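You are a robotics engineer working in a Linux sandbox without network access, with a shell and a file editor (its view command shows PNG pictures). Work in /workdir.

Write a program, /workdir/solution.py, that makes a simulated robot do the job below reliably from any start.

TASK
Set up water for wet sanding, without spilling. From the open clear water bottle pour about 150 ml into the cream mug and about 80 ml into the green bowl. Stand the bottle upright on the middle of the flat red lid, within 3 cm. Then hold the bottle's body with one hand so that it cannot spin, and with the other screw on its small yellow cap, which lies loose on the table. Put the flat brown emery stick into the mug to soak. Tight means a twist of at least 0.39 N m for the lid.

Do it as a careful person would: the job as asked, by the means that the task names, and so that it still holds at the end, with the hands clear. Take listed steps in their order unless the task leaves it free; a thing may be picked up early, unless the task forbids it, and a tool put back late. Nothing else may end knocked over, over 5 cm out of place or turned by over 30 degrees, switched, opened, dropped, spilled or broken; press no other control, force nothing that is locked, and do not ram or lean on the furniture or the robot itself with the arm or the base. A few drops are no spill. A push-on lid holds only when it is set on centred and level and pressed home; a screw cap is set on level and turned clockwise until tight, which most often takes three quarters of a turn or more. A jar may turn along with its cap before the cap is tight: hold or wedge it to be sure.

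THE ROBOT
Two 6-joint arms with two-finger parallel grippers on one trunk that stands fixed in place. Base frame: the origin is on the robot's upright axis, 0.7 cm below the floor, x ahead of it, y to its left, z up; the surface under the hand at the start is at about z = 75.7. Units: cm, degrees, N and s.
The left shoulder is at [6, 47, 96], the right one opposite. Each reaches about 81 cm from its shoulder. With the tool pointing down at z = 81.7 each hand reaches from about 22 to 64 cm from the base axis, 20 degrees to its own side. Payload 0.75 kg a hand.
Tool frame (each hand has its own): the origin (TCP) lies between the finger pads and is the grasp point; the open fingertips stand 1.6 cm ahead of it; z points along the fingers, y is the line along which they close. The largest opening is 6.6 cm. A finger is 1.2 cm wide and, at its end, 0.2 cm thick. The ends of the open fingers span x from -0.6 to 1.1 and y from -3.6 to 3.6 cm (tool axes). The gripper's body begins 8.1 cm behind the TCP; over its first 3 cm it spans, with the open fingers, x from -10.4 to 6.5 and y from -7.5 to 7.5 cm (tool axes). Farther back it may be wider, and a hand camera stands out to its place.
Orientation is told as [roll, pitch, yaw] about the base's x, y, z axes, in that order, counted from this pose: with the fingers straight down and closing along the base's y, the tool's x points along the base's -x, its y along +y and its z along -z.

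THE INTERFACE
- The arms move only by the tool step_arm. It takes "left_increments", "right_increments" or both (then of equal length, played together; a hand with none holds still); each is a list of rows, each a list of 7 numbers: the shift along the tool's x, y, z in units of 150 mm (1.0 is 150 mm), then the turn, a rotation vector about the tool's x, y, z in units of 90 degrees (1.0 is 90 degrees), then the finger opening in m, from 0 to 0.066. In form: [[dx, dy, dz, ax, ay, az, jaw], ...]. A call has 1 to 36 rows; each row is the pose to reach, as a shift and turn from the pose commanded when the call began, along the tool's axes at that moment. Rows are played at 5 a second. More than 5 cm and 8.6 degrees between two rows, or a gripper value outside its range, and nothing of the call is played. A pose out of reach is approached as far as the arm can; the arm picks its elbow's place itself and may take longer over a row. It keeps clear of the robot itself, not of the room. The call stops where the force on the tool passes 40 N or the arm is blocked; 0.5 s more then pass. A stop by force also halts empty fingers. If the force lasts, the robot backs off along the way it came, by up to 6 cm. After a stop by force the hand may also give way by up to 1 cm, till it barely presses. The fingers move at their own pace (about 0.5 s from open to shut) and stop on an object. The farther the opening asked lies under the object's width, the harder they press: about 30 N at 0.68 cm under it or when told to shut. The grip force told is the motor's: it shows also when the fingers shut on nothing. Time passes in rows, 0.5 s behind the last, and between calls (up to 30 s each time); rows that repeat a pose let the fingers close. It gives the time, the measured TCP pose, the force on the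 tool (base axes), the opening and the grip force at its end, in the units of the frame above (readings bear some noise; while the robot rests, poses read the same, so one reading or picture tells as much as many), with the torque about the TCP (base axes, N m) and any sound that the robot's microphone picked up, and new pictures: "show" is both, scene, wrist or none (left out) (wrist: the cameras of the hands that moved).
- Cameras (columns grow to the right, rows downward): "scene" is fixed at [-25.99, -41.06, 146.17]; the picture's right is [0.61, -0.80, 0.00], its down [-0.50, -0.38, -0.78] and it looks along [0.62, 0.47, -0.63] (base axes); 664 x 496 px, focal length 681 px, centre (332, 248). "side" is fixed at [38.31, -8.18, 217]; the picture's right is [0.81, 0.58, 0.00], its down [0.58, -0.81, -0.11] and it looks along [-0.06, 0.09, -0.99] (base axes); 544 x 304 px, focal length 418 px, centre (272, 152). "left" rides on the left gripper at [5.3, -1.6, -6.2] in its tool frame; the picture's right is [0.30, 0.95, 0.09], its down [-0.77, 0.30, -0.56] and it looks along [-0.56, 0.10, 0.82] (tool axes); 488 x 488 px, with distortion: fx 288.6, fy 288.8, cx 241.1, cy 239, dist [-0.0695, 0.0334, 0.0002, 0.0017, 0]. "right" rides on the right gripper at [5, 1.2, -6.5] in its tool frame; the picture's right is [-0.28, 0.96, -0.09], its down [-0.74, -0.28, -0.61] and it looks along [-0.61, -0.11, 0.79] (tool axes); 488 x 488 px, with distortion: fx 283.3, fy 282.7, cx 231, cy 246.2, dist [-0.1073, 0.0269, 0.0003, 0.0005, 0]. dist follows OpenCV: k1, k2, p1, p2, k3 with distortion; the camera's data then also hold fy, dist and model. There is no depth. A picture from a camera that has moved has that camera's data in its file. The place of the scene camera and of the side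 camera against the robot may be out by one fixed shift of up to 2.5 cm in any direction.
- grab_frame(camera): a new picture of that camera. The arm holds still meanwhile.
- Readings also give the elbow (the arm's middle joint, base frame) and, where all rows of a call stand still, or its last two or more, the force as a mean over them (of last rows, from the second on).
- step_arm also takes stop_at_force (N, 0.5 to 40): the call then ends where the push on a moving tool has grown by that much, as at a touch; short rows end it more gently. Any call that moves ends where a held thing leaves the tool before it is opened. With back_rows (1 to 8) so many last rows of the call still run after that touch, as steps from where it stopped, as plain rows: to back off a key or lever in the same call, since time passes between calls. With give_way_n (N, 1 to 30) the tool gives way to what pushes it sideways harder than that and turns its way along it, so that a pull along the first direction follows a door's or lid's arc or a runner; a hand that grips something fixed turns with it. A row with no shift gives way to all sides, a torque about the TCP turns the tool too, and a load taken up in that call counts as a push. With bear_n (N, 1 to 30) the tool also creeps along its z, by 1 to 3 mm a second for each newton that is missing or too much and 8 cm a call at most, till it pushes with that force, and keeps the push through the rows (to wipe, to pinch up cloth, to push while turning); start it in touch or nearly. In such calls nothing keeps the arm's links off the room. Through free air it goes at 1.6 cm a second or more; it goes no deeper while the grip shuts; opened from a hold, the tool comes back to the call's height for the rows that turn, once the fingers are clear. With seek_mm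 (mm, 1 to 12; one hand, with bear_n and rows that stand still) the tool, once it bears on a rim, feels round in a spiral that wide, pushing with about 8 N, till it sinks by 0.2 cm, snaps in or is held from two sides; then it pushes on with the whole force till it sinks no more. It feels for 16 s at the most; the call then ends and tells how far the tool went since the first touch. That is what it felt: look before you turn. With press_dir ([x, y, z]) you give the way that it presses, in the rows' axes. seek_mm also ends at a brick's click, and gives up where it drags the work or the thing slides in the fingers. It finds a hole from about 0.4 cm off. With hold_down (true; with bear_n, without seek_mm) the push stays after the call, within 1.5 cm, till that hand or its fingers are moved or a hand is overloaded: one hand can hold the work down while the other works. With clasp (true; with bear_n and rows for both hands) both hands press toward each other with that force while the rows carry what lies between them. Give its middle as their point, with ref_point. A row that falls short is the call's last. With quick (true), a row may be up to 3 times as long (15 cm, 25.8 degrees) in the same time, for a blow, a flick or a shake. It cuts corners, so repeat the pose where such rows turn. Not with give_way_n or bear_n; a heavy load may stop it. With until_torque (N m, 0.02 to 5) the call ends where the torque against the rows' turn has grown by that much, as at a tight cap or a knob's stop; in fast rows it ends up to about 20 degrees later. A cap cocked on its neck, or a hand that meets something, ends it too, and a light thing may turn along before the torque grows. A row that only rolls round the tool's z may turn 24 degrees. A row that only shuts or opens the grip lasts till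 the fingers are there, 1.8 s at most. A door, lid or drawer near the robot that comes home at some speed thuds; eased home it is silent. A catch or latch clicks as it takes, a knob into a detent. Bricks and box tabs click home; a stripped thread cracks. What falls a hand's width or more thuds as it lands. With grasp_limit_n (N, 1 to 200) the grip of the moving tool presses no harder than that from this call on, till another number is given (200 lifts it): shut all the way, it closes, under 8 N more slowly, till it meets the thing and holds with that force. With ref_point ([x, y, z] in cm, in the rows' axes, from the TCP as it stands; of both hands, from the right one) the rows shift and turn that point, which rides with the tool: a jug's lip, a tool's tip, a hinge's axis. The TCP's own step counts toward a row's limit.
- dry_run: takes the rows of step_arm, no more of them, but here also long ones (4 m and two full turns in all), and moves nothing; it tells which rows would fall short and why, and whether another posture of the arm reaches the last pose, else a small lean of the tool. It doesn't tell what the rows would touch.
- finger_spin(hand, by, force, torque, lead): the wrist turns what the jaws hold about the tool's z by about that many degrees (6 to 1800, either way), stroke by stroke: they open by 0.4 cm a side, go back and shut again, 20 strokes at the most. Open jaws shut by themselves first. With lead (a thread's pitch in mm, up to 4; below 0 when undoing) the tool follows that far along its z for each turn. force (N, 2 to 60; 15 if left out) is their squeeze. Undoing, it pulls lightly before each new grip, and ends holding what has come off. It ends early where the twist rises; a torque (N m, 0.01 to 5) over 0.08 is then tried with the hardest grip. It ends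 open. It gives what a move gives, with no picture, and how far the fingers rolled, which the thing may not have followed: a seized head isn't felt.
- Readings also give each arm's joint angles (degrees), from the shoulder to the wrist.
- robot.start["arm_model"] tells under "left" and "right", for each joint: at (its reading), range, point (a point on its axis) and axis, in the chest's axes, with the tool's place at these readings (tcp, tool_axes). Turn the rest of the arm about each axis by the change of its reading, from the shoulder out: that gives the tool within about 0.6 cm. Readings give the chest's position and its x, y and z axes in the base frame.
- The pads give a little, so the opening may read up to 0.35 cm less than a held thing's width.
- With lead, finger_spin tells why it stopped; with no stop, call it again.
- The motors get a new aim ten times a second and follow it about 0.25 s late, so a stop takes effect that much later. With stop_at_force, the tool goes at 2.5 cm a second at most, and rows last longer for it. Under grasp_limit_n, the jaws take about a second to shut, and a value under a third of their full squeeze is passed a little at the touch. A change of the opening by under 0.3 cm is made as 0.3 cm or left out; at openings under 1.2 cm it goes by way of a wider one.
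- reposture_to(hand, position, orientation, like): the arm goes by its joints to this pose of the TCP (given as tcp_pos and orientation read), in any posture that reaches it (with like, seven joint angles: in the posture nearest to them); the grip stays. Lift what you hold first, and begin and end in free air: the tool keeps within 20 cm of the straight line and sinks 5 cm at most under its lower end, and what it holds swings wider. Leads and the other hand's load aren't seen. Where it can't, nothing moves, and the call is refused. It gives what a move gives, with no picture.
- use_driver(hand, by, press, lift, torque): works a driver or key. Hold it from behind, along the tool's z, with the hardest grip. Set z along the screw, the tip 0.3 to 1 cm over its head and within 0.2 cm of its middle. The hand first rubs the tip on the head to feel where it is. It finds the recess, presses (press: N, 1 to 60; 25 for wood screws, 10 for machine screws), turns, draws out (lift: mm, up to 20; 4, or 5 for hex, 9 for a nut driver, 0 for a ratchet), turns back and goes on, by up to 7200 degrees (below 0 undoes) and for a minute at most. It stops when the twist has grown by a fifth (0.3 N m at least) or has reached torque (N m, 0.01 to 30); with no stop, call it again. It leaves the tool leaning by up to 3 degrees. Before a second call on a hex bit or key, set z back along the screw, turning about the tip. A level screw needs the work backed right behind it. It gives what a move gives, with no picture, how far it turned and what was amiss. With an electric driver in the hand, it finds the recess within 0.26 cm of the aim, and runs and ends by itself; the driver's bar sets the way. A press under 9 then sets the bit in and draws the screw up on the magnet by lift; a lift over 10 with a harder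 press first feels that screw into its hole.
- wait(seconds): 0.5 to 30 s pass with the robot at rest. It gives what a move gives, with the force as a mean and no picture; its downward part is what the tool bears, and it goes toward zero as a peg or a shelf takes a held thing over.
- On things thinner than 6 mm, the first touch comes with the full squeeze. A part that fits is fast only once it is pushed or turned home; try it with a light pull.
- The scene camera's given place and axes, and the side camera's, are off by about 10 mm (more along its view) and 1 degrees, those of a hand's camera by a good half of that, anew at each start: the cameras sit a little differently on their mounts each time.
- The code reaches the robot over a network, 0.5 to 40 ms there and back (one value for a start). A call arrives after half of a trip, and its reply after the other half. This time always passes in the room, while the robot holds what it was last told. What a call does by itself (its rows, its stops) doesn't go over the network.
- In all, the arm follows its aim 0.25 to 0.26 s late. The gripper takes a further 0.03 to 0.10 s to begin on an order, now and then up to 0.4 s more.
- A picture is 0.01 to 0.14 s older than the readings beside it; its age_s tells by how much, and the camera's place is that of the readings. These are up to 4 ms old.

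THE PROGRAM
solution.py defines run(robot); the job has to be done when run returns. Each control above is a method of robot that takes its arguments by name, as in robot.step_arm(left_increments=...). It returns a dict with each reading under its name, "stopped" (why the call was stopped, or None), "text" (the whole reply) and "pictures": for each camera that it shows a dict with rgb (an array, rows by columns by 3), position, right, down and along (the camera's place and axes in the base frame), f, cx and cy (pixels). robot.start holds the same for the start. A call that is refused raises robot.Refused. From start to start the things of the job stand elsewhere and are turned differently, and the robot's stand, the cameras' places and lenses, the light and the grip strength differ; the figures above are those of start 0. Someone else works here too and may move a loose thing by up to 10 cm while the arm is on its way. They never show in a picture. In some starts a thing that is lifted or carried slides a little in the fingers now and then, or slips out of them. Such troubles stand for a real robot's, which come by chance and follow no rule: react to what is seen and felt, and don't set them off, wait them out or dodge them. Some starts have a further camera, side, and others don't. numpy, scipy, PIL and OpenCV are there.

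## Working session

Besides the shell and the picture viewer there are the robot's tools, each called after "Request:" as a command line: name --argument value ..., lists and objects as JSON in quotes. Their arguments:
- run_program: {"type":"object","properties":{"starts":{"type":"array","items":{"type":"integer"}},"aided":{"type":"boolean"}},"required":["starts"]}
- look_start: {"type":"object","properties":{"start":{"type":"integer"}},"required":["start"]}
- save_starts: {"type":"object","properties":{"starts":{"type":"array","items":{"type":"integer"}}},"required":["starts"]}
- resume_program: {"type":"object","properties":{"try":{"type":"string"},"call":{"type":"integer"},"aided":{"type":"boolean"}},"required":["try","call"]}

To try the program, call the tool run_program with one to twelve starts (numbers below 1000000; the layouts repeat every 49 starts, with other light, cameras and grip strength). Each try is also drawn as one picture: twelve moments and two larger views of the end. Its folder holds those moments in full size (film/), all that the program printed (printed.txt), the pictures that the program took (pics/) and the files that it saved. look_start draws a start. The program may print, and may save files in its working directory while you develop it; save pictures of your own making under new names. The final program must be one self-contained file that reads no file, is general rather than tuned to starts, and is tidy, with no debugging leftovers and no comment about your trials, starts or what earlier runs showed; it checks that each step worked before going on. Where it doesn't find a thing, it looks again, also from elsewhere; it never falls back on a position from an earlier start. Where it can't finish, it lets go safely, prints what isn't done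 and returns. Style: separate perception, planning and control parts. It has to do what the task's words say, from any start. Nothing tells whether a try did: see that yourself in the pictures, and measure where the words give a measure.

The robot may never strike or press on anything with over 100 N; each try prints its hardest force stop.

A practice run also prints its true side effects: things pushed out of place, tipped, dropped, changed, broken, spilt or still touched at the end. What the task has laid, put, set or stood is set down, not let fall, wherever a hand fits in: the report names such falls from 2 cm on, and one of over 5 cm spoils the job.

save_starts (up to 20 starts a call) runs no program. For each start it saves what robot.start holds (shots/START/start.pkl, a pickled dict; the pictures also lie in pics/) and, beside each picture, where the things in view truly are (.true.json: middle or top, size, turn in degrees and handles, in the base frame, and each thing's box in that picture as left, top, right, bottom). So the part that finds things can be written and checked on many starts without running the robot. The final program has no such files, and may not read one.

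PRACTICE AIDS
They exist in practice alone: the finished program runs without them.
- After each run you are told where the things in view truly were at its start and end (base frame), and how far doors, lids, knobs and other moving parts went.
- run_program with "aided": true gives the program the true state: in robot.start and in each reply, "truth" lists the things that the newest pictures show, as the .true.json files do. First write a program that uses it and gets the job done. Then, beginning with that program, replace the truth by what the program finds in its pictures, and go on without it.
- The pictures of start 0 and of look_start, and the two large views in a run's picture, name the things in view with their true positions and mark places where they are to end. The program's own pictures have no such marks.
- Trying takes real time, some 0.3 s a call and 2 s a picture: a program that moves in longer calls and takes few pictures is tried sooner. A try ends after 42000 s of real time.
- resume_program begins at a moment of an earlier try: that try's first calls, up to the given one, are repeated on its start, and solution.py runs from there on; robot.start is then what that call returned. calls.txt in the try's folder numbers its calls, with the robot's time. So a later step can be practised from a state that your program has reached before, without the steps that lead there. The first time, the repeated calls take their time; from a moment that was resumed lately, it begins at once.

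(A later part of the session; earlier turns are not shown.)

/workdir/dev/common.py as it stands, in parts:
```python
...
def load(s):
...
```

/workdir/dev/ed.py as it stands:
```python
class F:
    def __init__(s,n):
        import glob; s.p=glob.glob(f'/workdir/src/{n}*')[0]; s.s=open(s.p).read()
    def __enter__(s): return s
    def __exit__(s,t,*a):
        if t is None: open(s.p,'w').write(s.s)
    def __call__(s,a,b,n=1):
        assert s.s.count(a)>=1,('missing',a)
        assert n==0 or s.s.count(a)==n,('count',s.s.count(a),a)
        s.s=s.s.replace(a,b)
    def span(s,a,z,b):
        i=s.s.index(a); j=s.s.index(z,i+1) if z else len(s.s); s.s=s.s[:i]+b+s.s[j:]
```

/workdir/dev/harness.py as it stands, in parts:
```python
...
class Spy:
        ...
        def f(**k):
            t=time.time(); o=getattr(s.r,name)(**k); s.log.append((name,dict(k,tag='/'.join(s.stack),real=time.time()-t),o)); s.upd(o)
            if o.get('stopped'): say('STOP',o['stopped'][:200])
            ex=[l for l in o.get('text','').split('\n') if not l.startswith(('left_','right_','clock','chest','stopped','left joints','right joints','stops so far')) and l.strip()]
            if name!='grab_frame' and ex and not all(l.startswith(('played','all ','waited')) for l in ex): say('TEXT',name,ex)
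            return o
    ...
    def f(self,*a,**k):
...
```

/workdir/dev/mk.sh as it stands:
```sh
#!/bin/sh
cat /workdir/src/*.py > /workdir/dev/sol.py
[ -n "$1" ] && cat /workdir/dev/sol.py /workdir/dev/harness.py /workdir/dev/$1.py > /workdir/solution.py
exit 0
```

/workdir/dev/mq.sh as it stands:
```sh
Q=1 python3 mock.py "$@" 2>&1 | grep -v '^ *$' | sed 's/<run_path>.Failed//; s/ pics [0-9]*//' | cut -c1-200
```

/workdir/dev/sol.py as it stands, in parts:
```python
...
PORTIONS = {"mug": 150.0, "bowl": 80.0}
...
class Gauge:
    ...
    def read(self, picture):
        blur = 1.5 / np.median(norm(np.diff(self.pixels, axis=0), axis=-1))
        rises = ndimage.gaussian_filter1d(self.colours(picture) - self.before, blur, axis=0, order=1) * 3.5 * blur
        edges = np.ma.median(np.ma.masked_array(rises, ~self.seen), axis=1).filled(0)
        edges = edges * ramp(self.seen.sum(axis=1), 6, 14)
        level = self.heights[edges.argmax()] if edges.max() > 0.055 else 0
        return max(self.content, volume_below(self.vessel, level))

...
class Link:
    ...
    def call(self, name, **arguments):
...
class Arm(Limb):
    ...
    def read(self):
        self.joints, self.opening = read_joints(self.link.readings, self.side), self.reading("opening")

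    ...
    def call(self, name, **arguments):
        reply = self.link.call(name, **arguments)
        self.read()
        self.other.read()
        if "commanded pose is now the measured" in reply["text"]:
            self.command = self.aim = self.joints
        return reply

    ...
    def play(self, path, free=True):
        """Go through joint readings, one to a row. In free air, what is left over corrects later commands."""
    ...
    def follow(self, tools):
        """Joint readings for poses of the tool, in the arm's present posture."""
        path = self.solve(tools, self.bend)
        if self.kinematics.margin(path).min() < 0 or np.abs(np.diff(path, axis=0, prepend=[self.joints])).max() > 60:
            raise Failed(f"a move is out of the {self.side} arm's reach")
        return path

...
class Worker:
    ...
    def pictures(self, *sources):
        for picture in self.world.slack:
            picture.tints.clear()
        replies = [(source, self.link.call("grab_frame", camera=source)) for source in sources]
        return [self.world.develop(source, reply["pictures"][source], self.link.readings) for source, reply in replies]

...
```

```bash
cd /workdir/dev; python3 - <<'EOF'
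from ed import F
with F('25') as f:
    f.s=f.s.rstrip('\n')+'''


def trend(readings):
    """The content and its growth from picture to picture, with the waves evened out."""
    recent = [content for content in readings[-5:] if content > 0]
    if len(recent) < 2:
        return readings[-1], 0.0
    flow = np.clip(np.polyfit(range(len(recent)), recent, 1)[0], 0, 12)
    return np.mean(recent) + flow * (len(recent) - 1) / 2, flow
'''
with F('05') as f:
    f('''
# Half length''','''# For how many pictures' time the level read goes on rising once the bottle tips back.
AFTERFLOWS = {"mug": 0.0, "bowl": 1.5}

# Half length''')
with F('90') as f:
    f('''            arm.call("wait", seconds=1.5)
            self.poured[vessel] = gauge.read(*self.pictures(watcher.side))
            if self.poured[vessel] > 0.94 * PORTIONS[vessel]:''','''            arm.call("wait", seconds=2)
            self.poured[vessel] = np.median([gauge.read(*self.pictures(watcher.side)) for _ in range(3)])
            if self.poured[vessel] > 0.92 * PORTIONS[vessel]:''')
    f('''        vessel, flow = gauge.vessel, 0.0
''','''        vessel = gauge.vessel
''')
    f('''        tilt = self.dry_tilt
''','''        tilt, readings = self.dry_tilt, [self.poured[vessel]]
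''')
    f('''                missing = PORTIONS[vessel] - self.poured[vessel]
                if missing < 1.1 * flow or tilt > last + 3:
                    break
                wanted = np.clip(missing / 4, 4, 9)
''','''                self.poured[vessel], flow = trend(readings)
                missing = PORTIONS[vessel] - self.poured[vessel]
                if missing < AFTERFLOWS[vessel] * flow or tilt > last + 3:
                    break
                if flow > 2:
                    self.dry_tilt = tilt - 4
                wanted = np.clip(missing / 6, 4, 9)
''')
    f.span('''                content = gauge.read(*pictures)''','''        finally:
            arm.play(arm.follow(tools_at(np.linspace(tilt - 5''','''                readings.append(gauge.read(*pictures))
''')
EOF
sh mk.sh f0; grep -n "def tip" -A28 sol.py; python3 - <<EOF
import pickle,numpy as np,sol as S
D=pickle.load(open('/tmp/ser.pkl','rb'))
for r,X in D.items():
    for v,R in X:
        m=np.argmax(R[:,3]>30); e=m+np.argmax(R[m:,1]<70)
        print(r,v,' '.join('%.0f+%.0f'%S.trend(list(R[:i+1,3])) for i in range(m,e)),'rest',R[e,3].round())
EOF
```

```text
1187:def tipped_bottle(world, vessel, toward, spin, tilts):
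1188-    """Frames of the bottle as it tips toward an azimuth over a vessel; `spin` turns it about its own axis."""
1189-    way = LIP_WAYS[vessel]
1190-    short, height = (np.interp(tilts, way[:, 0], way[:, k]) for k in (1, 2))
1191-    lips = pose(np.stack([-short, 0 * short, height], axis=-1), turn(EY, tilts))
1192-    return (pose(world.foot(vessel), turn(EZ, toward)) @ lips
1193-            @ pose([-LIP_RADIUS, 0, -BOTTLE_HEIGHT], turn(EZ, spin)))
1194-
1195-
1196-POUR_CHOICES = combinations(YAWS, [spin for spin in range(-110, 111, 10) if abs(spin) > 20])
1197-
1198-
1199-def plan_pour(vessel, limb):
1200-    toward, spin = POUR_CHOICES
1201-    tools = tipped_bottle(limb.world, vessel, toward[:, None], spin[:, None], LIP_WAYS[vessel][:, 0]) @ limb.grip
1202-    return choose(limb, Room(limb.world, ["bottle"]), tools, 2 * ramp(abs(spin), 80, 30))
1203-
1204-
1205-def plan_watching(limb, vessel, pourer):
1206-    """A view into a vessel, past the other arm in all its pouring postures."""
1207-    mouth = limb.world.foot(vessel) + BLOCKS[vessel][3] * EZ
1208-    return plan_view(limb, mouth, (22, 26, 31, 37, 44, 52, 62), (56, 62, 50, 44, 39), pourer, vessel)
1209-
1210-
1211-def plan_standing(limb):
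1212-    """The bottle goes on the lid's middle, a little toward the nearer arm if that is far off."""
1213-    lid = limb.world.stand("lid")
1214-    near = min((carry(inv(lid), arm.shoulder) * [1, 1, 0] for arm in limb.world.kinematics.values()), key=norm)
1215-    stand = lid @ pose(unit(near) * [2.2, 0.5, 0] * ramp(norm(near), 49, 54) + LID_HEIGHT * EZ)
--
1664:    def tip(self, arm, gauge, tools_at):
1665-        """Tip the bottle a little further with each picture, more slowly toward the end, and then back."""
1666-        vessel = gauge.vessel
1667-        first, last = LIP_WAYS[vessel][[0, -1], 0]
1668-        tilt, readings = self.dry_tilt, [self.poured[vessel]]
1669-        try:
1670-            arm.line(*tools_at(np.linspace(first, tilt, 8)), pace=1.0)
1671-            for _ in range(120):
1672-                self.poured[vessel], flow = trend(readings)
1673-                missing = PORTIONS[vessel] - self.poured[vessel]
1674-                if missing < AFTERFLOWS[vessel] * flow or tilt > last + 3:
1675-                    break
1676-                if flow > 2:
1677-                    self.dry_tilt = tilt - 4
1678-                wanted = np.clip(missing / 6, 4, 9)
1679-                ml_per_degree = np.interp(tilt, (72, 80), (7, 20))
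1680-                tilt += np.clip(2 * wanted - flow, 0, wanted) / ml_per_degree
1681-                arm.play(arm.follow(tools_at(np.array([tilt]))), free=False)
1682-                pictures = self.pictures(arm.other.side)
1683-                if not self.world.track(vessel, pictures, 1.2):
1684-                    raise Failed(f"the {vessel} is no longer seen under the bottle")
1685-                readings.append(gauge.read(*pictures))
1686-        finally:
1687-            arm.play(arm.follow(tools_at(np.linspace(tilt - 5, first, 8))))
1688-
1689-    def on_lid(self):
1690-        offset = self.world.foot("bottle") - self.world.foot("lid")
1691-        return norm(offset[:2]) < 2.7 and not any(arm.load == "bottle" for arm in self.arms.values())
1692-
18_58 bowl 34+10 43+9 49+8 56+8 67+9 78+10 85+9 90+8 93+5 rest 97.0
18_58 mug 32+8 33+5 42+7 54+8 64+9 70+9 78+8 87+8 93+8 108+10 116+9 123+9 134+10 137+7 147+8 rest 141.0
18_64 mug 24+6 34+7 44+9 52+9 57+7 71+9 81+10 91+10 100+10 105+8 117+9 127+9 135+9 147+10 rest 134.0
18_64 bowl 35+7 43+7 50+7 60+8 66+7 76+8 79+7 81+5 83+3 84+2 88+3 92+4 rest 98.0
18_95 bowl 34+4 42+5 53+8 59+7 67+8 77+8 85+8 rest 92.0
18_95 mug 31+9 43+12 51+11 55+9 62+6 69+7 79+8 91+10 99+9 107+9 117+9 120+7 131+8 133+6 140+6 rest 142.0
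18_51 bowl 32+3 43+6 52+7 65+10 77+11 82+9 86+7 91+6 rest 97.0
18_51 mug 29+6 42+9 54+11 62+10 75+10 81+9 87+8 97+9 106+8 118+10 127+10 135+9 137+7 139+5 146+5 rest 144.0
```

```bash
cd /workdir/dev; time sh mq.sh 'range(49)'
```

```text
0:457/154/77 1:445/152/76 2:462/152/77 3:415/152/77 4:429/150/74 5:439/151/77 
6 sim 488 cpu 18 ml 150/78/0 lid 0.0 tight,soak 
 7:439/150/78 8:453/150/77 9:426/152/76 
10 sim 265 cpu 12 ml 146/78/0 lid 0.5  ['Not done: screw the cap tigh(the bottle is not within reach of both hands).']
 11:487/154/75 
12 sim 206 cpu 14 ml 149/0/0 lid 14.0  ['Not done: pour into the bowl(the free hand cannot look into the bowl).']
 13:430/151/79 14:452/149/78 15:451/150/78 16:438/151/75 17:418/149/76 18:412/151/74 19:401/150/79 20:462/154/76 
21 sim 434 cpu 18 ml 153/77/0 lid 1.3 tight,reach,soak 
 22:449/151/77 23:426/150/76 24:452/151/77 25:462/153/78 26:462/149/75 27:400/152/76 28:464/151/77 29:468/153/77 30:395/153/76 31:381/150/75 32:451/152/79 33:425/154/77 34:406/153/78 35:405/152/76 36:
real	6m50.890s
user	13m17.343s
sys	0m9.392s
```

```bash
cd /workdir/dev; sed -i 's/cut -c1-200/cut -c1-700/' mq.sh; grep -h "RAISED" /tmp/m/6/printed.txt | cut -c1-200; for n in $(seq 36 48); do echo -n "$n: "; grep -E "^(Done|Not done)" /tmp/m/$n/printed.txt | cut -c1-70; grep -c RAISED /tmp/m/$n/printed.txt; done | paste - -
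```

```text
[262 t=312]  screw_cap() RAISED Failed('the cap was not seen on the bottle')
[286 t=345]  screw_cap() RAISED Failed('the cap was not seen on the bottle')
36: Done: about 153 ml in the mug and 76 ml in the bowl.	0
37: Done: about 153 ml in the mug and 76 ml in the bowl.	0
38: Done: about 153 ml in the mug and 76 ml in the bowl.	0
39: Done: about 150 ml in the mug and 77 ml in the bowl.	0
40: Done: about 154 ml in the mug and 79 ml in the bowl.	0
41: Done: about 153 ml in the mug and 77 ml in the bowl.	0
42: Done: about 154 ml in the mug and 80 ml in the bowl.	0
43: Done: about 153 ml in the mug and 77 ml in the bowl.	0
44: Done: about 152 ml in the mug and 76 ml in the bowl.	0
45: Done: about 153 ml in the mug and 76 ml in the bowl.	0
46: Done: about 154 ml in the mug and 77 ml in the bowl.	0
47: Done: about 153 ml in the mug and 76 ml in the bowl.	0
48: Done: about 153 ml in the mug and 77 ml in the bowl.	0
```

Request:
run_program --starts '[100,103,104,106,109,119,136,117]' --aided false

```text
start 100: the program ran to its end; ended at 623 s after 562 calls; force stops 0; side effects: none; picture: runs/019_start100/film.png
truly, at the start (base frame, cm): water bottle middle [41.4, -6.9, 85.9], turned -98.0 degrees; mug middle [44.8, 19.9, 80.0], turned -76.0 degrees; bowl middle [51.8, -24.5, 77.5], turned -71.0 degrees; lid middle [30.3, -6.6, 77.1], turned 92.0 degrees; emery stick middle [32.2, -22.9, 75.7], turned -138.0 degrees; lid middle [30.8, 5.6, 75.9], turned 55.0 degrees; cord lock button middle [54.4, 10.5, 75.8], slid to -0.0 (shut 0.0, open 0.4); cord lock middle [55.2, 11.3, 75.8], turned 43.0 degrees; blocked cord lock middle [55.6, 14.7, 75.8], turned 152.0 degrees; springless cord lock middle [51.7, 24.4, 75.8], turned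 67.0 degrees; cord lock button middle [53.7, 20.9, 75.8], slid to -0.0 (shut 0.0, open 0.4); cord lock button middle [55.2, 18.2, 75.8], slid to -0.0 (shut 0.0, open 0.4); blocked cord lock middle [54.5, 20.1, 75.8], turned -135.0 degrees; cord lock button middle [56.1, 15.7, 75.8], slid to -0.0 (shut 0.0, open 0.4); cord lock middle [56.1, 17.6, 75.8], turned -120.0 degrees; cord lock button middle [58.4, 14.0, 75.8], slid to -0.0 (shut 0.0, open 0.4)
truly, at the end (base frame, cm): water bottle middle [30.2, -6.1, 88.2], turned -80.0 degrees; mug middle [44.8, 19.9, 80.0], turned -76.0 degrees; bowl middle [51.8, -24.5, 77.5], turned -71.0 degrees; lid middle [30.3, -6.6, 77.1], turned 92.0 degrees; emery stick middle [43.1, 20.6, 82.8], turned 37.0 degrees
truly, parts that move: cord lock button slides from 0 (shut) to 4 (open) mm: -0 at the start, -0 to -0 on the way, -0 at the end
8], [40.6 18.6 89.3]) -> None err=[-0.01  0.03  0.31] [ 0.1 -0.5  0. ] q=[ 68.  64.  54.  52. -43. -36.] F=[-9.3, -23.3, 9.0] jaw=1.72 17.6 
[555 t=595]  r set_jaw(3.60, 5) -> None q=[ 68.  64.  54.  52. -43. -36.] F=[-11.2, -24.0, 7.1] jaw=3.61 0.1 
[556 t=598]  r line([37.5 16.  89.2]) -> None err=[ 0.18 -0.1  -0.31] [-0.1 -0.2  0.1] q=[ 70.  58.  69.  48. -50. -30.] F=[9.8, 23.6, -11.9] jaw=3.61 0.1 
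[557 t=606]  r travel([ 41.1  51.1  72.  111.7  55.1  13.9]) -> None dq=[ 0.3 -0.3 -0.1  0.  -0.  -0.2] q=[ 41.  51.  72. 112.  55.  14.] F=[0.6, 1.9, 4.9] jaw=3.61 0.0 
[560 t=616]  r travel([ 82.9  42.6  67.5 -73.8  62.9  -7.7]) -> None dq=[-0.   0.  -0.3  0.5  0.1 -0.3] q=[ 83.  43.  67. -73.  63.  -8.] F=[0.3, 6.5, 4.8] jaw=3.61 0.1 
Done: about 152 ml in the mug and 105 ml in the bowl.
[562 t=623] r travel([ 10.  -35.  115.  -73.3  40.   -8. ]) -> None dq=[-0.1  0.1 -0.5  1.   0.2 -0.9] q=[ 10. -35. 114. -72.  40.  -9.] F=[10.2, 5.4, 8.9] jaw=3.61 0.1 
REAL 5257 CPU 24 SIM 622.8
                                                                                                                                                                                                                                                                                                                                                                                                                                                                                                                                                                                                                                                                                                                                                                                                                                                                                                                                                                                                                                                                                                                                                                                                                                                                                                                                                                                                                                                                                                                                                            .

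start 103: the program ran to its end; ended at 349 s after 326 calls; force stops 0; side effects: none; picture: runs/019_start103/film.png
truly, at the start (base frame, cm): water bottle middle [49.6, -5.5, 86.1], turned 141.0 degrees; mug middle [46.9, 23.9, 80.2], turned 145.0 degrees; bowl middle [56.5, -20.4, 77.7], turned -97.0 degrees; lid middle [38.2, -10.7, 77.3], turned 97.0 degrees; emery stick middle [30.5, -21.4, 75.9], turned 95.0 degrees; lid middle [38.3, 0.3, 76.1], turned 102.0 degrees
truly, at the end (base frame, cm): water bottle middle [50.6, 2.6, 86.1], turned 150.0 degrees; mug middle [46.9, 23.9, 80.2], turned 145.0 degrees; bowl middle [56.5, -20.4, 77.7], turned -97.0 degrees; lid middle [38.2, -10.7, 77.3], turned 97.0 degrees; emery stick middle [30.5, -21.4, 75.9], turned 95.0 degrees
truly, parts that move: cord lock button slides from 0 (shut) to 4 (open) mm: -0 at the start, -0 to -0 on the way, -0 at the end
-38. -42.] F=[10.4, -15.7, -14.0] jaw=5.63 18.0 
[321 t=334]  l line([50.8  3.1 86.2]) -> None err=[ 0.03  0.09 -0.11] [0.4 0.1 0. ] q=[ 53.  45.  92.  56. -42. -34.] F=[-9.4, 12.1, 4.8] jaw=5.63 18.1 
[322 t=336]  l line([50.8  3.1 84.2]) -> None err=[ 0.3  -0.14  1.15] [-0.3 -1.3  0.1] q=[ 53.  47.  91.  54. -44. -32.] F=[-6.3, 8.9, 9.6] jaw=5.64 18.6 
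[322 t=336]   let_go(left)
[323 t=338]   l set_jaw(6.60) -> None q=[ 53.  48.  91.  54. -44. -31.] F=[-4.1, 7.9, 6.9] jaw=6.6 0.0 
[324 t=341]   l line([50.9  3.  92.8]) -> None err=[-0.02 -0.05 -0.31] [ 0.3 -0.2  0. ] q=[ 53.  38.  92.  61. -40. -42.] F=[9.2, -12.8, -8.0] jaw=6.6 0.1 
[325 t=344]   l line([45.3  5.1 92.7]) -> None err=[ 0.04  0.07 -0.04] [ 0.2 -0.2 -0.1] q=[ 58.  31. 106.  60. -46. -36.] F=[10.7, -12.8, -6.9] jaw=6.6 0.1 
[326 t=349] l travel([ 10.  -35.  115.   60.5 -40.  -36.1]) -> None dq=[ 0.2 -0.5  0.8  0.  -0.2  0.5] q=[ 10. -36. 116.  60. -40. -36.] F=[1.9, -3.1, -7.7] jaw=6.6 0.1 
REAL 2508 CPU 16 SIM 349.4
                                                                                                                                                                                                                                                                                                                                                                                                                                                                                                                                                                                                                                                                                                                                                                                                                                                                                                                                                                                                                                                                                                                                                                                                                                                                                                                                                                                                                                                                                                                                                            .

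start 104: the program ran to its end; ended at 305 s after 187 calls; force stops 0; side effects: none; picture: runs/019_start104/film.png
truly, at the start (base frame, cm): water bottle middle [44.8, 0.8, 86.2], turned -146.0 degrees; mug middle [33.3, 19.8, 80.3], turned -156.0 degrees; bowl middle [49.2, -15.4, 77.8], turned 179.0 degrees; lid middle [28.8, -9.2, 77.4], turned 89.0 degrees; emery stick middle [27.1, -26.9, 76.1], turned 154.0 degrees; lid middle [30.7, 2.4, 76.2], turned 40.0 degrees; springless cord lock middle [51.9, 20.6, 76.1], turned 64.0 degrees; cord lock button middle [53.8, 6.6, 76.1], slid to -0.0 (shut 0.0, open 0.4); cord lock button middle [53.7, 17.0, 76.1], slid to -0.0 (shut 0.0, open 0.4); cord lock button middle [52.4, 21.6, 76.1], slid to -0.0 (shut 0.0, open 0.4); blocked cord lock middle [54.4, 16.1, 76.1], turned -139.0 degrees; cord lock middle [54.7, 7.3, 76.1], turned 40.0 degrees; cord lock button middle [55.0, 14.2, 76.1], slid to -0.0 (shut 0.0, open 0.4); blocked cord lock middle [55.3, 10.7, 76.1], turned 149.0 degrees; cord lock button middle [55.8, 11.6, 76.1], slid to -0.0 (shut 0.0, open 0.4); cord lock middle [55.9, 13.6, 76.1], turned -124.0 degrees
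truly, at the end (base frame, cm): water bottle middle [44.6, 0.6, 86.2], turned -146.0 degrees; mug middle [33.3, 19.8, 80.3], turned -156.0 degrees; bowl middle [49.2, -15.4, 77.8], turned 179.0 degrees; lid middle [28.8, -9.2, 77.4], turned 89.0 degrees; emery stick middle [27.1, -26.9, 76.1], turned 154.0 degrees
truly, parts that move: cord lock button slides from 0 (shut) to 4 (open) mm: -0 at the start, -0 to -0 on the way, -0 at the end
-29. -58.] F=[7.8, -16.6, -13.8] jaw=5.68 18.0 
[182 t=288]  l line([44.1  0.8 86.9]) -> None err=[ 0.03 -0.09  0.03] [ 0.2 -0.2  0.3] q=[ 60.  36.  99.  61. -32. -43.] F=[-1.4, 0.1, 3.0] jaw=5.68 18.3 
[183 t=291]  l line([44.1  0.8 84.9]) -> None err=[ 0.15 -0.17  0.85] [-0.6 -0.9 -0.1] q=[ 59.  38. 100.  56. -34. -38.] F=[1.2, -2.9, 5.7] jaw=5.68 17.4 
[183 t=291]   let_go(left)
[184 t=294]   l set_jaw(6.60) -> None q=[ 59.  38. 100.  56. -34. -37.] F=[-0.9, -1.2, 0.6] jaw=6.61 0.0 
[185 t=297]   l line([44.1  0.7 92.7]) -> None err=[-0.02  0.   -0.24] [-0.2 -0.2 -0.1] q=[ 60.  29.  99.  69. -30. -53.] F=[0.0, 0.1, -9.2] jaw=6.61 0.1 
[186 t=299]   l line([38.9  3.7 92.6]) -> None err=[0.02 0.01 0.11] [ 0.4 -0.2  0.2] q=[ 64.  22. 112.  67. -35. -47.] F=[8.7, -15.2, -7.5] jaw=6.61 0.1 
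[187 t=305] l travel([ 10.  -35.  115.   66.9 -35.  -47.2]) -> None dq=[-0.6  0.1  0.5  0.1  0.1  0.8] q=[  9. -35. 116.  67. -35. -46.] F=[3.4, -2.5, -7.5] jaw=6.61 0.0 
REAL 3445 CPU 16 SIM 304.6
                                                                                                                                                                                                                                                                                                                                                                                                                                                                                                                                                                                                                                                                                                                                                                                                                                                                                                                                                                                                                                                                                                                                                                                                                                                                                                                                                                                                                                                                                                                                                            .

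start 106: the program ran to its end; ended at 496 s after 339 calls; force stops 0; side effects: none; picture: runs/019_start106/film.png
truly, at the start (base frame, cm): water bottle middle [44.0, 11.5, 85.7], turned 74.0 degrees; mug middle [32.1, 23.1, 79.8], turned -50.0 degrees; bowl middle [51.3, -17.7, 77.3], turned -88.0 degrees; lid middle [30.5, -4.2, 76.9], turned 85.0 degrees; emery stick middle [33.6, -20.9, 75.5], turned 80.0 degrees; lid middle [32.8, 6.6, 75.7], turned 59.0 degrees; springless cord lock middle [53.6, 25.2, 75.6], turned 63.0 degrees; cord lock button middle [54.1, 26.2, 75.6], slid to -0.0 (shut 0.0, open 0.4); cord lock button middle [55.3, 21.6, 75.6], slid to -0.0 (shut 0.0, open 0.4); blocked cord lock middle [56.1, 20.7, 75.6], turned -139.0 degrees; cord lock button middle [56.6, 18.8, 75.6], slid to -0.0 (shut 0.0, open 0.4); blocked cord lock middle [56.8, 15.2, 75.6], turned 148.0 degrees; cord lock middle [57.6, 18.1, 75.6], turned -124.0 degrees; cord lock button middle [57.4, 16.2, 75.6], slid to -0.0 (shut 0.0, open 0.4); cord lock middle [56.2, 11.9, 75.6], turned 39.0 degrees; cord lock button middle [59.4, 22.3, 75.6], slid to -0.0 (shut 0.0, open 0.4)
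truly, at the end (base frame, cm): water bottle middle [30.4, -3.9, 88.0], turned 119.0 degrees; mug middle [32.1, 23.1, 79.8], turned -50.0 degrees; bowl middle [51.3, -17.7, 77.3], turned -88.0 degrees; lid middle [30.5, -4.2, 76.9], turned 85.0 degrees; emery stick middle [29.8, 23.3, 82.6], turned 43.0 degrees
truly, parts that move: cord lock button slides from 0 (shut) to 4 (open) mm: -0 at the start, -0 to -0 on the way, -0 at the end
7], [27.8 21.1 89.2]) -> None err=[-0.07 -0.01  0.16] [-0.2  0.  -0. ] q=[ 79.  53.  66.  72. -30. -53.] F=[-5.0, -19.6, 7.3] jaw=1.72 16.3 
[333 t=477]  r set_jaw(3.60, 5) -> None q=[ 79.  53.  66.  72. -30. -52.] F=[-3.5, -16.2, 5.6] jaw=3.59 0.1 
[334 t=480]  r line([25.3 18.1 90.2]) -> None err=[ 0.06 -0.01 -0.11] [-0.2  0.   0.2] q=[ 80.  46.  78.  66. -33. -45.] F=[4.4, 22.0, -9.4] jaw=3.59 0.0 
[335 t=483]  r travel([ 68.3  36.4  70.6   3.4  24.9 -29.1]) -> None dq=[ 0.  -0.2  0.1 -0.1  0.1 -0. ] q=[ 68.  36.  71.   3.  25. -29.] F=[-1.5, -2.2, -9.3] jaw=3.59 0.0 
[337 t=489]  r travel([ 94.4  41.6  74.7 100.6 -49.7  32.1]) -> None dq=[ 0.  -0.  -0.2 -0.3 -0.1  0.7] q=[ 94.  42.  74. 100. -50.  33.] F=[1.9, -2.5, 3.8] jaw=3.59 0.1 
Done: about 155 ml in the mug and 76 ml in the bowl.
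[339 t=496] r travel([ 10.  -35.  115.  100.3 -40.   32.8]) -> None dq=[ 0.2 -0.2 -0.3  0.4 -0.2 -0.3] q=[ 10. -35. 115. 101. -40.  32.] F=[8.6, 5.9, 7.6] jaw=3.59 0.2 
REAL 4002 CPU 20 SIM 496.2
                                                                                                                                                                                                                                                                                                                                                                                                                                                                                                                                                                                                                                                                                                                                                                                                                                                                                                                                                                                                                                                                                                                                                                                                                                                                                                                                                                                                                                                                                                                                                            .

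start 109: the program ran to its end; ended at 243 s after 207 calls; force stops 0; side effects: none; picture: runs/019_start109/film.png
truly, at the start (base frame, cm): water bottle middle [43.4, 8.3, 85.6], turned 96.0 degrees; mug middle [30.7, 21.0, 79.7], turned -100.0 degrees; bowl middle [48.6, -7.1, 77.2], turned -100.0 degrees; lid middle [31.1, -0.6, 76.8], turned 95.0 degrees; emery stick middle [37.1, -19.2, 75.5], turned 15.0 degrees; lid middle [30.7, 11.0, 75.6], turned 56.0 degrees; cord lock button middle [54.3, 16.8, 75.5], slid to -0.0 (shut 0.0, open 0.4); cord lock middle [55.1, 17.6, 75.5], turned 44.0 degrees; blocked cord lock middle [55.4, 21.0, 75.5], turned 153.0 degrees; springless cord lock middle [51.4, 30.6, 75.5], turned 68.0 degrees; cord lock button middle [53.4, 27.1, 75.5], slid to -0.0 (shut 0.0, open 0.4); cord lock button middle [54.9, 24.5, 75.5], slid to -0.0 (shut 0.0, open 0.4); blocked cord lock middle [54.2, 26.4, 75.5], turned -134.0 degrees; cord lock button middle [51.8, 31.7, 75.5], slid to -0.0 (shut 0.0, open 0.4); cord lock middle [55.9, 23.9, 75.5], turned -119.0 degrees; cord lock button middle [58.3, 20.4, 75.5], slid to -0.0 (shut 0.0, open 0.4)
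truly, at the end (base frame, cm): water bottle middle [30.9, -2.5, 87.9], turned 141.0 degrees; mug middle [30.7, 21.0, 79.7], turned -100.0 degrees; bowl middle [48.6, -7.1, 77.2], turned -100.0 degrees; lid middle [31.1, -0.6, 76.8], turned 95.0 degrees; emery stick middle [37.1, -19.2, 75.5], turned 15.0 degrees
truly, parts that move: cord lock button slides from 0 (shut) to 4 (open) mm: -0 at the start, -0 to -0 on the way, -0 at the end
 be taken in a way that serves')
[206 t=235]   bring(cap, ., bottle) RAISED Failed('the cap could not be taken in a way that serves')
[206 t=235]  set_cap() RAISED Failed('the cap could not be taken in a way that serves')
[206 t=235]  recover()
[206 t=235]  set_cap()
[206 t=235]   bring(cap, ., bottle)
[206 t=235]    take(cap, .)
[206 t=235]    take(cap, .) RAISED Failed('the cap could not be taken in a way that serves')
[206 t=235]   bring(cap, ., bottle) RAISED Failed('the cap could not be taken in a way that serves')
[206 t=235]  set_cap() RAISED Failed('the cap could not be taken in a way that serves')
[206 t=235]  recover()
Not done: set the cap on, screw the cap tight, leave the bottle on the lid's middle, put the stick into the mug (the cap could not be taken in a way that serves).
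[207 t=243] l travel([ 10.  -35.  115.   -2.8 -40.    0.7]) -> None dq=[-0.9 -0.2  0.9 -0.2 -0.2  1.1] q=[  9. -35. 116.  -3. -40.   2.] F=[3.0, -0.1, -8.2] jaw=6.58 0.1 
REAL 3730 CPU 16 SIM 243.2
                                                                                                                                                                                                                                                                                                                                                                                                                                                                                                                                                                                                                                                                                                                                                                                                                                                                                                                                                                                                                                                                                                                                                                                                                                                                                                                                                                                                                                                                                                                                                            .

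start 119: the program ran to its end; ended at 239 s after 145 calls; force stops 0; side effects: none; picture: runs/019_start119/film.png
truly, at the start (base frame, cm): water bottle middle [42.7, -0.7, 86.1], turned -4.0 degrees; mug middle [44.6, 32.8, 80.2], turned 136.0 degrees; bowl middle [49.0, -11.1, 77.7], turned -93.0 degrees; lid middle [31.6, -1.1, 77.3], turned 89.0 degrees; emery stick middle [31.6, -20.7, 76.0], turned 61.0 degrees; lid middle [33.1, 10.6, 76.1], turned 82.0 degrees; cord lock button middle [56.6, 14.6, 76.0], slid to -0.0 (shut 0.0, open 0.4); cord lock middle [57.5, 15.3, 76.0], turned 39.0 degrees; springless cord lock middle [54.8, 28.6, 76.0], turned 63.0 degrees; cord lock button middle [56.5, 25.0, 76.0], slid to -0.0 (shut 0.0, open 0.4); blocked cord lock middle [58.1, 18.7, 76.0], turned 148.0 degrees; blocked cord lock middle [57.3, 24.2, 76.0], turned -139.0 degrees; cord lock button middle [57.9, 22.2, 76.0], slid to -0.0 (shut 0.0, open 0.4); cord lock button middle [58.7, 19.7, 76.0], slid to -0.0 (shut 0.0, open 0.4); cord lock middle [58.8, 21.6, 76.0], turned -124.0 degrees; cord lock button middle [60.9, 17.9, 76.0], slid to -0.0 (shut 0.0, open 0.4)
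truly, at the end (base frame, cm): water bottle middle [42.7, 10.2, 86.1], turned 34.0 degrees; mug middle [44.6, 32.8, 80.2], turned 136.0 degrees; bowl middle [49.0, -11.1, 77.7], turned -93.0 degrees; lid middle [31.6, -1.1, 77.3], turned 89.0 degrees; emery stick middle [31.6, -20.7, 76.0], turned 61.0 degrees
truly, parts that move: cord lock button slides from 0 (shut) to 4 (open) mm: -0 at the start, -0 to -0 on the way, -0 at the end
19. -32. -38.  10.] F=[-9.6, 8.1, 5.1] jaw=5.5 18.3 
[140 t=224]  l line([42.8  8.9 86.5]) -> None err=[-0.08 -0.11  0.05] [ 0.1 -0.3 -0.6] q=[ 39.  30. 119. -34. -38.  11.] F=[-2.7, 1.6, 2.4] jaw=5.5 18.0 
[141 t=227]  l line([42.8  8.9 84.5]) -> None err=[ 0.49 -0.31  1.49] [-1.8 -0.7  0.4] q=[ 39.  32. 118. -31. -41.   9.] F=[-9.4, 8.8, 13.7] jaw=5.5 18.0 
[141 t=227]   let_go(left)
[142 t=229]   l set_jaw(6.60) -> None q=[ 39.  33. 118. -31. -41.   9.] F=[-6.1, 4.9, 6.4] jaw=6.6 0.1 
[143 t=233]   l line([43.2  8.9 93.3]) -> None err=[ 0.15  0.14 -0.46] [0.3 0.6 0.4] q=[ 39.  20. 119. -39. -32.  19.] F=[-1.6, 0.7, -10.5] jaw=6.6 0.0 
[144 t=234]   l line([40.2 14.  93.1]) -> None err=[ 0.13 -0.24  0.13] [-0.1 -0.1  0.1] q=[ 35.  13. 131. -40. -38.  17.] F=[11.8, -10.0, -7.8] jaw=6.6 0.0 
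[145 t=240] l travel([ 10.  -35.  115.  -40.  -37.5  16.8]) -> None dq=[-1.8 -0.3  1.2  0.3 -1.4  0.6] q=[  8. -35. 116. -40. -39.  17.] F=[2.8, 1.2, -8.2] jaw=6.6 0.1 
REAL 709 CPU 15 SIM 239.5
                                                                                                                                                                                                                                                                                                                                                                                                                                                                                                                                                                                                                                                                                                                                                                                                                                                                                                                                                                                                                                                                                                                                                                                                                                                                                                                                                                                                                                                                                                                                                            .

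start 136: the program ran to its end; ended at 471 s after 336 calls; force stops 0; side effects: none; picture: runs/019_start136/film.png
truly, at the start (base frame, cm): water bottle middle [50.1, 28.0, 86.5], turned -165.0 degrees; mug middle [53.3, 42.9, 80.6], turned -113.0 degrees; bowl middle [57.7, 13.0, 78.1], turned 171.0 degrees; lid middle [37.4, 23.3, 77.7], turned 87.0 degrees; emery stick middle [45.8, 2.5, 76.4], turned -3.0 degrees; lid middle [39.5, 34.1, 76.5], turned 40.0 degrees
truly, at the end (base frame, cm): water bottle middle [36.8, 23.1, 88.9], turned -157.0 degrees; mug middle [53.3, 42.9, 80.6], turned -113.0 degrees; bowl middle [57.7, 13.0, 78.1], turned 171.0 degrees; lid middle [37.4, 23.3, 77.7], turned 87.0 degrees; emery stick middle [54.4, 43.1, 83.5], turned 105.0 degrees; lid middle [36.9, 23.1, 99.2], turned 119.0 degrees
truly, parts that move: cord lock button slides from 0 (shut) to 4 (open) mm: -0 at the start, -0 to -0 on the way, -0 at the end
41.2 96.2], [54.6 42.4 90.7]) -> None err=[-0.05  0.1   0.21] [ 0.2 -0.5  0.1] q=[-11.  30.  90.  48.  71.  61.] F=[6.3, 0.5, 5.5] jaw=1.72 19.2 
[329 t=451]  l set_jaw(3.60, 5) -> None q=[-11.  30.  90.  48.  71.  61.] F=[4.0, 1.3, 4.9] jaw=3.6 0.1 
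[330 t=453]  l line([54.  45.5 93.2]) -> None err=[-0.09 -0.01  0.24] [ 0.1 -0.1 -0.2] q=[-15.  29.  88.  45.  77.  63.] F=[-2.3, -1.4, -8.5] jaw=3.6 0.1 
[331 t=458]  l travel([-33.8  18.6 141.9 102.7  70.1  27.6]) -> None dq=[ 0.3  0.4 -0.1  0.6 -0.2 -0.5] q=[-34.  19. 142. 103.  70.  27.] F=[5.1, 2.9, 3.8] jaw=3.6 0.0 
[334 t=467]  l travel([ 37.5  31.4  79.4 -55.   86.9  61.5]) -> None dq=[ 0.1  0.  -0.6  0.7  0.4 -0.4] q=[ 38.  31.  79. -54.  87.  61.] F=[-15.4, 11.9, -0.7] jaw=3.6 0.0 
Done: about 152 ml in the mug and 76 ml in the bowl.
[336 t=471] l travel([ 10.  -35.  115.  -54.3  40.   61.1]) -> None dq=[-0.7  0.3 -0.3  1.2 -0.5 -0.8] q=[  9. -35. 115. -53.  40.  60.] F=[10.0, -4.8, 9.9] jaw=3.6 0.1 
REAL 3606 CPU 18 SIM 470.7
                                                                                                                                                                                                                                                                                                                                                                                                                                                                                                                                                                                                                                                                                                                                                                                                                                                                                                                                                                                                                                                                                                                                                                                                                                                                                                                                                                                                                                                                                                                                                            .

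start 117: the program ran to its end; ended at 480 s after 351 calls; force stops 0; side effects: none; picture: runs/019_start117/film.png
truly, at the start (base frame, cm): water bottle middle [60.0, 28.5, 86.6], turned -120.0 degrees; mug middle [51.2, 39.3, 80.7], turned -33.0 degrees; bowl middle [63.3, 10.3, 78.2], turned 168.0 degrees; lid middle [45.5, 16.3, 77.8], turned 93.0 degrees; emery stick middle [38.7, -0.9, 76.4], turned -105.0 degrees; lid middle [46.7, 28.2, 76.6], turned 126.0 degrees
truly, at the end (base frame, cm): water bottle middle [45.1, 16.3, 88.9], turned -161.0 degrees; mug middle [51.2, 39.3, 80.7], turned -33.0 degrees; bowl middle [63.3, 10.3, 78.2], turned 168.0 degrees; lid middle [45.5, 16.3, 77.8], turned 94.0 degrees; emery stick middle [50.5, 41.6, 83.6], turned -126.0 degrees; lid middle [45.1, 16.3, 99.2], turned -137.0 degrees
truly, parts that move: cord lock button slides from 0 (shut) to 4 (open) mm: -0 at the start, -0 to -0 on the way, -0 at the end
.1 90.4]) -> None err=[ 0.08  0.15 -0.07] [ 0.1  0.2 -0.2] q=[ 30.  27. 112. -80.  70. -46.] F=[2.0, -1.2, 5.6] jaw=1.7 17.4 
[345 t=464]  l set_jaw(3.60, 5) -> None q=[ 30.  27. 112. -80.  70. -46.] F=[-1.5, 2.0, 4.2] jaw=3.6 0.1 
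[346 t=467]  l line([48.2 38.2 91.8]) -> None err=[ 0.03  0.12 -0.17] [ 0.1  0.1 -0.1] q=[ 36.  25. 113. -76.  74. -47.] F=[10.4, -5.8, -7.3] jaw=3.6 0.1 
[347 t=470]  l travel([ 55.   27.6 128.2 -83.4  89.2 -48.1]) -> None dq=[-0.1 -0.1 -0.5  0.2 -0.  -0.1] q=[ 55.  28. 128. -83.  89. -48.] F=[-0.1, 0.6, 6.3] jaw=3.6 0.0 
[349 t=477]  l travel([ -25.2    7.6  111.5   49.9   70.4 -112.5]) -> None dq=[ 0.  -0.2 -0.5 -1.   0.2  0.2] q=[ -25.    7.  111.   49.   71. -112.] F=[0.9, 1.0, 5.7] jaw=3.6 0.0 
Done: about 154 ml in the mug and 79 ml in the bowl.
[351 t=480] l travel([  10.   -35.   115.    48.9   40.  -112.3]) -> None dq=[-0.1  0.3 -0.2 -0.3  0.2  0.3] q=[  10.  -35.  115.   49.   40. -112.] F=[9.0, 2.1, 5.2] jaw=3.6 0.1 
REAL 4058 CPU 19 SIM 480.4
                                                                                                                                                                                                                                                                                                                                                                                                                                                                                                                                                                                                                                                                                                                                                                                                                                                                                                                                                                                                                                                                                                                                                                                                                                                                                                                                                                                                                                                                                                                                                            .
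```

```bash
cd /workdir/runs; for n in 100 103 104 109 119 106 136 117; do echo "== $n"; grep -E "RAISED|^Not done|STOP" 019_start$n/printed.txt | grep -v torque | cut -c1-150 | uniq | head -12; done
```

```text
== 100
[288 t=300]  pour(bowl) RAISED Failed('the bowl got only about 70 ml')
== 103
[80 t=141]  pour(mug) RAISED Failed('the mug got only about 0 ml')
[123 t=185]  pour(mug) RAISED Failed('the mug got only about 0 ml')
[208 t=249]   tip(left, ., .) RAISED Failed('the mug is no longer seen under the bottle')
[208 t=249]  pour(mug) RAISED Failed('the mug is no longer seen under the bottle')
[251 t=280]   tip(left, ., .) RAISED Failed('the mug is no longer seen under the bottle')
[251 t=280]  pour(mug) RAISED Failed('the mug is no longer seen under the bottle')
[318 t=324]   tip(left, ., .) RAISED Failed('the mug is no longer seen under the bottle')
[318 t=324]  pour(mug) RAISED Failed('the mug is no longer seen under the bottle')
Not done: pour into the mug, pour into the bowl, stand the bottle on the lid, set the cap on, screw the cap tight, leave the bottle on the lid's middl
== 104
[58 t=140]   tip(left, ., .) RAISED Failed('the mug is no longer seen under the bottle')
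[58 t=140]  pour(mug) RAISED Failed('the mug is no longer seen under the bottle')
[103 t=183]   tip(left, ., .) RAISED Failed('the mug is no longer seen under the bottle')
[103 t=183]  pour(mug) RAISED Failed('the mug is no longer seen under the bottle')
[119 t=208]   tip(left, ., .) RAISED Failed('the mug is no longer seen under the bottle')
[119 t=208]  pour(mug) RAISED Failed('the mug is no longer seen under the bottle')
[143 t=240]   tip(left, ., .) RAISED Failed('the mug is no longer seen under the bottle')
[143 t=240]  pour(mug) RAISED Failed('the mug is no longer seen under the bottle')
[179 t=278]   tip(left, ., .) RAISED Failed('the mug is no longer seen under the bottle')
[179 t=278]  pour(mug) RAISED Failed('the mug is no longer seen under the bottle')
Not done: pour into the mug, pour into the bowl, stand the bottle on the lid, set the cap on, screw the cap tight, leave the bottle on the lid's middl
== 109
[206 t=235]    take(cap, .) RAISED Failed('the cap could not be taken in a way that serves')
[206 t=235]   bring(cap, ., bottle) RAISED Failed('the cap could not be taken in a way that serves')
[206 t=235]  set_cap() RAISED Failed('the cap could not be taken in a way that serves')
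[206 t=235]    take(cap, .) RAISED Failed('the cap could not be taken in a way that serves')
[206 t=235]   bring(cap, ., bottle) RAISED Failed('the cap could not be taken in a way that serves')
[206 t=235]  set_cap() RAISED Failed('the cap could not be taken in a way that serves')
[206 t=235]    take(cap, .) RAISED Failed('the cap could not be taken in a way that serves')
[206 t=235]   bring(cap, ., bottle) RAISED Failed('the cap could not be taken in a way that serves')
[206 t=235]  set_cap() RAISED Failed('the cap could not be taken in a way that serves')
[206 t=235]    take(cap, .) RAISED Failed('the cap could not be taken in a way that serves')
[206 t=235]   bring(cap, ., bottle) RAISED Failed('the cap could not be taken in a way that serves')
[206 t=235]  set_cap() RAISED Failed('the cap could not be taken in a way that serves')
== 119
[65 t=127]   tip(left, ., .) RAISED Failed('the mug is no longer seen under the bottle')
[65 t=127]  pour(mug) RAISED Failed('the mug is no longer seen under the bottle')
[80 t=146]   tip(left, ., .) RAISED Failed('the mug is no longer seen under the bottle')
[80 t=146]  pour(mug) RAISED Failed('the mug is no longer seen under the bottle')
[106 t=172]   tip(left, ., .) RAISED Failed('the mug is no longer seen under the bottle')
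[106 t=172]  pour(mug) RAISED Failed('the mug is no longer seen under the bottle')
[121 t=192]   tip(left, ., .) RAISED Failed('the mug is no longer seen under the bottle')
[121 t=192]  pour(mug) RAISED Failed('the mug is no longer seen under the bottle')
[136 t=212]   tip(left, ., .) RAISED Failed('the mug is no longer seen under the bottle')
[136 t=212]  pour(mug) RAISED Failed('the mug is no longer seen under the bottle')
Not done: pour into the mug, pour into the bowl, stand the bottle on the lid, set the cap on, screw the cap tight, leave the bottle on the lid's middl
== 106
== 136
== 117
```

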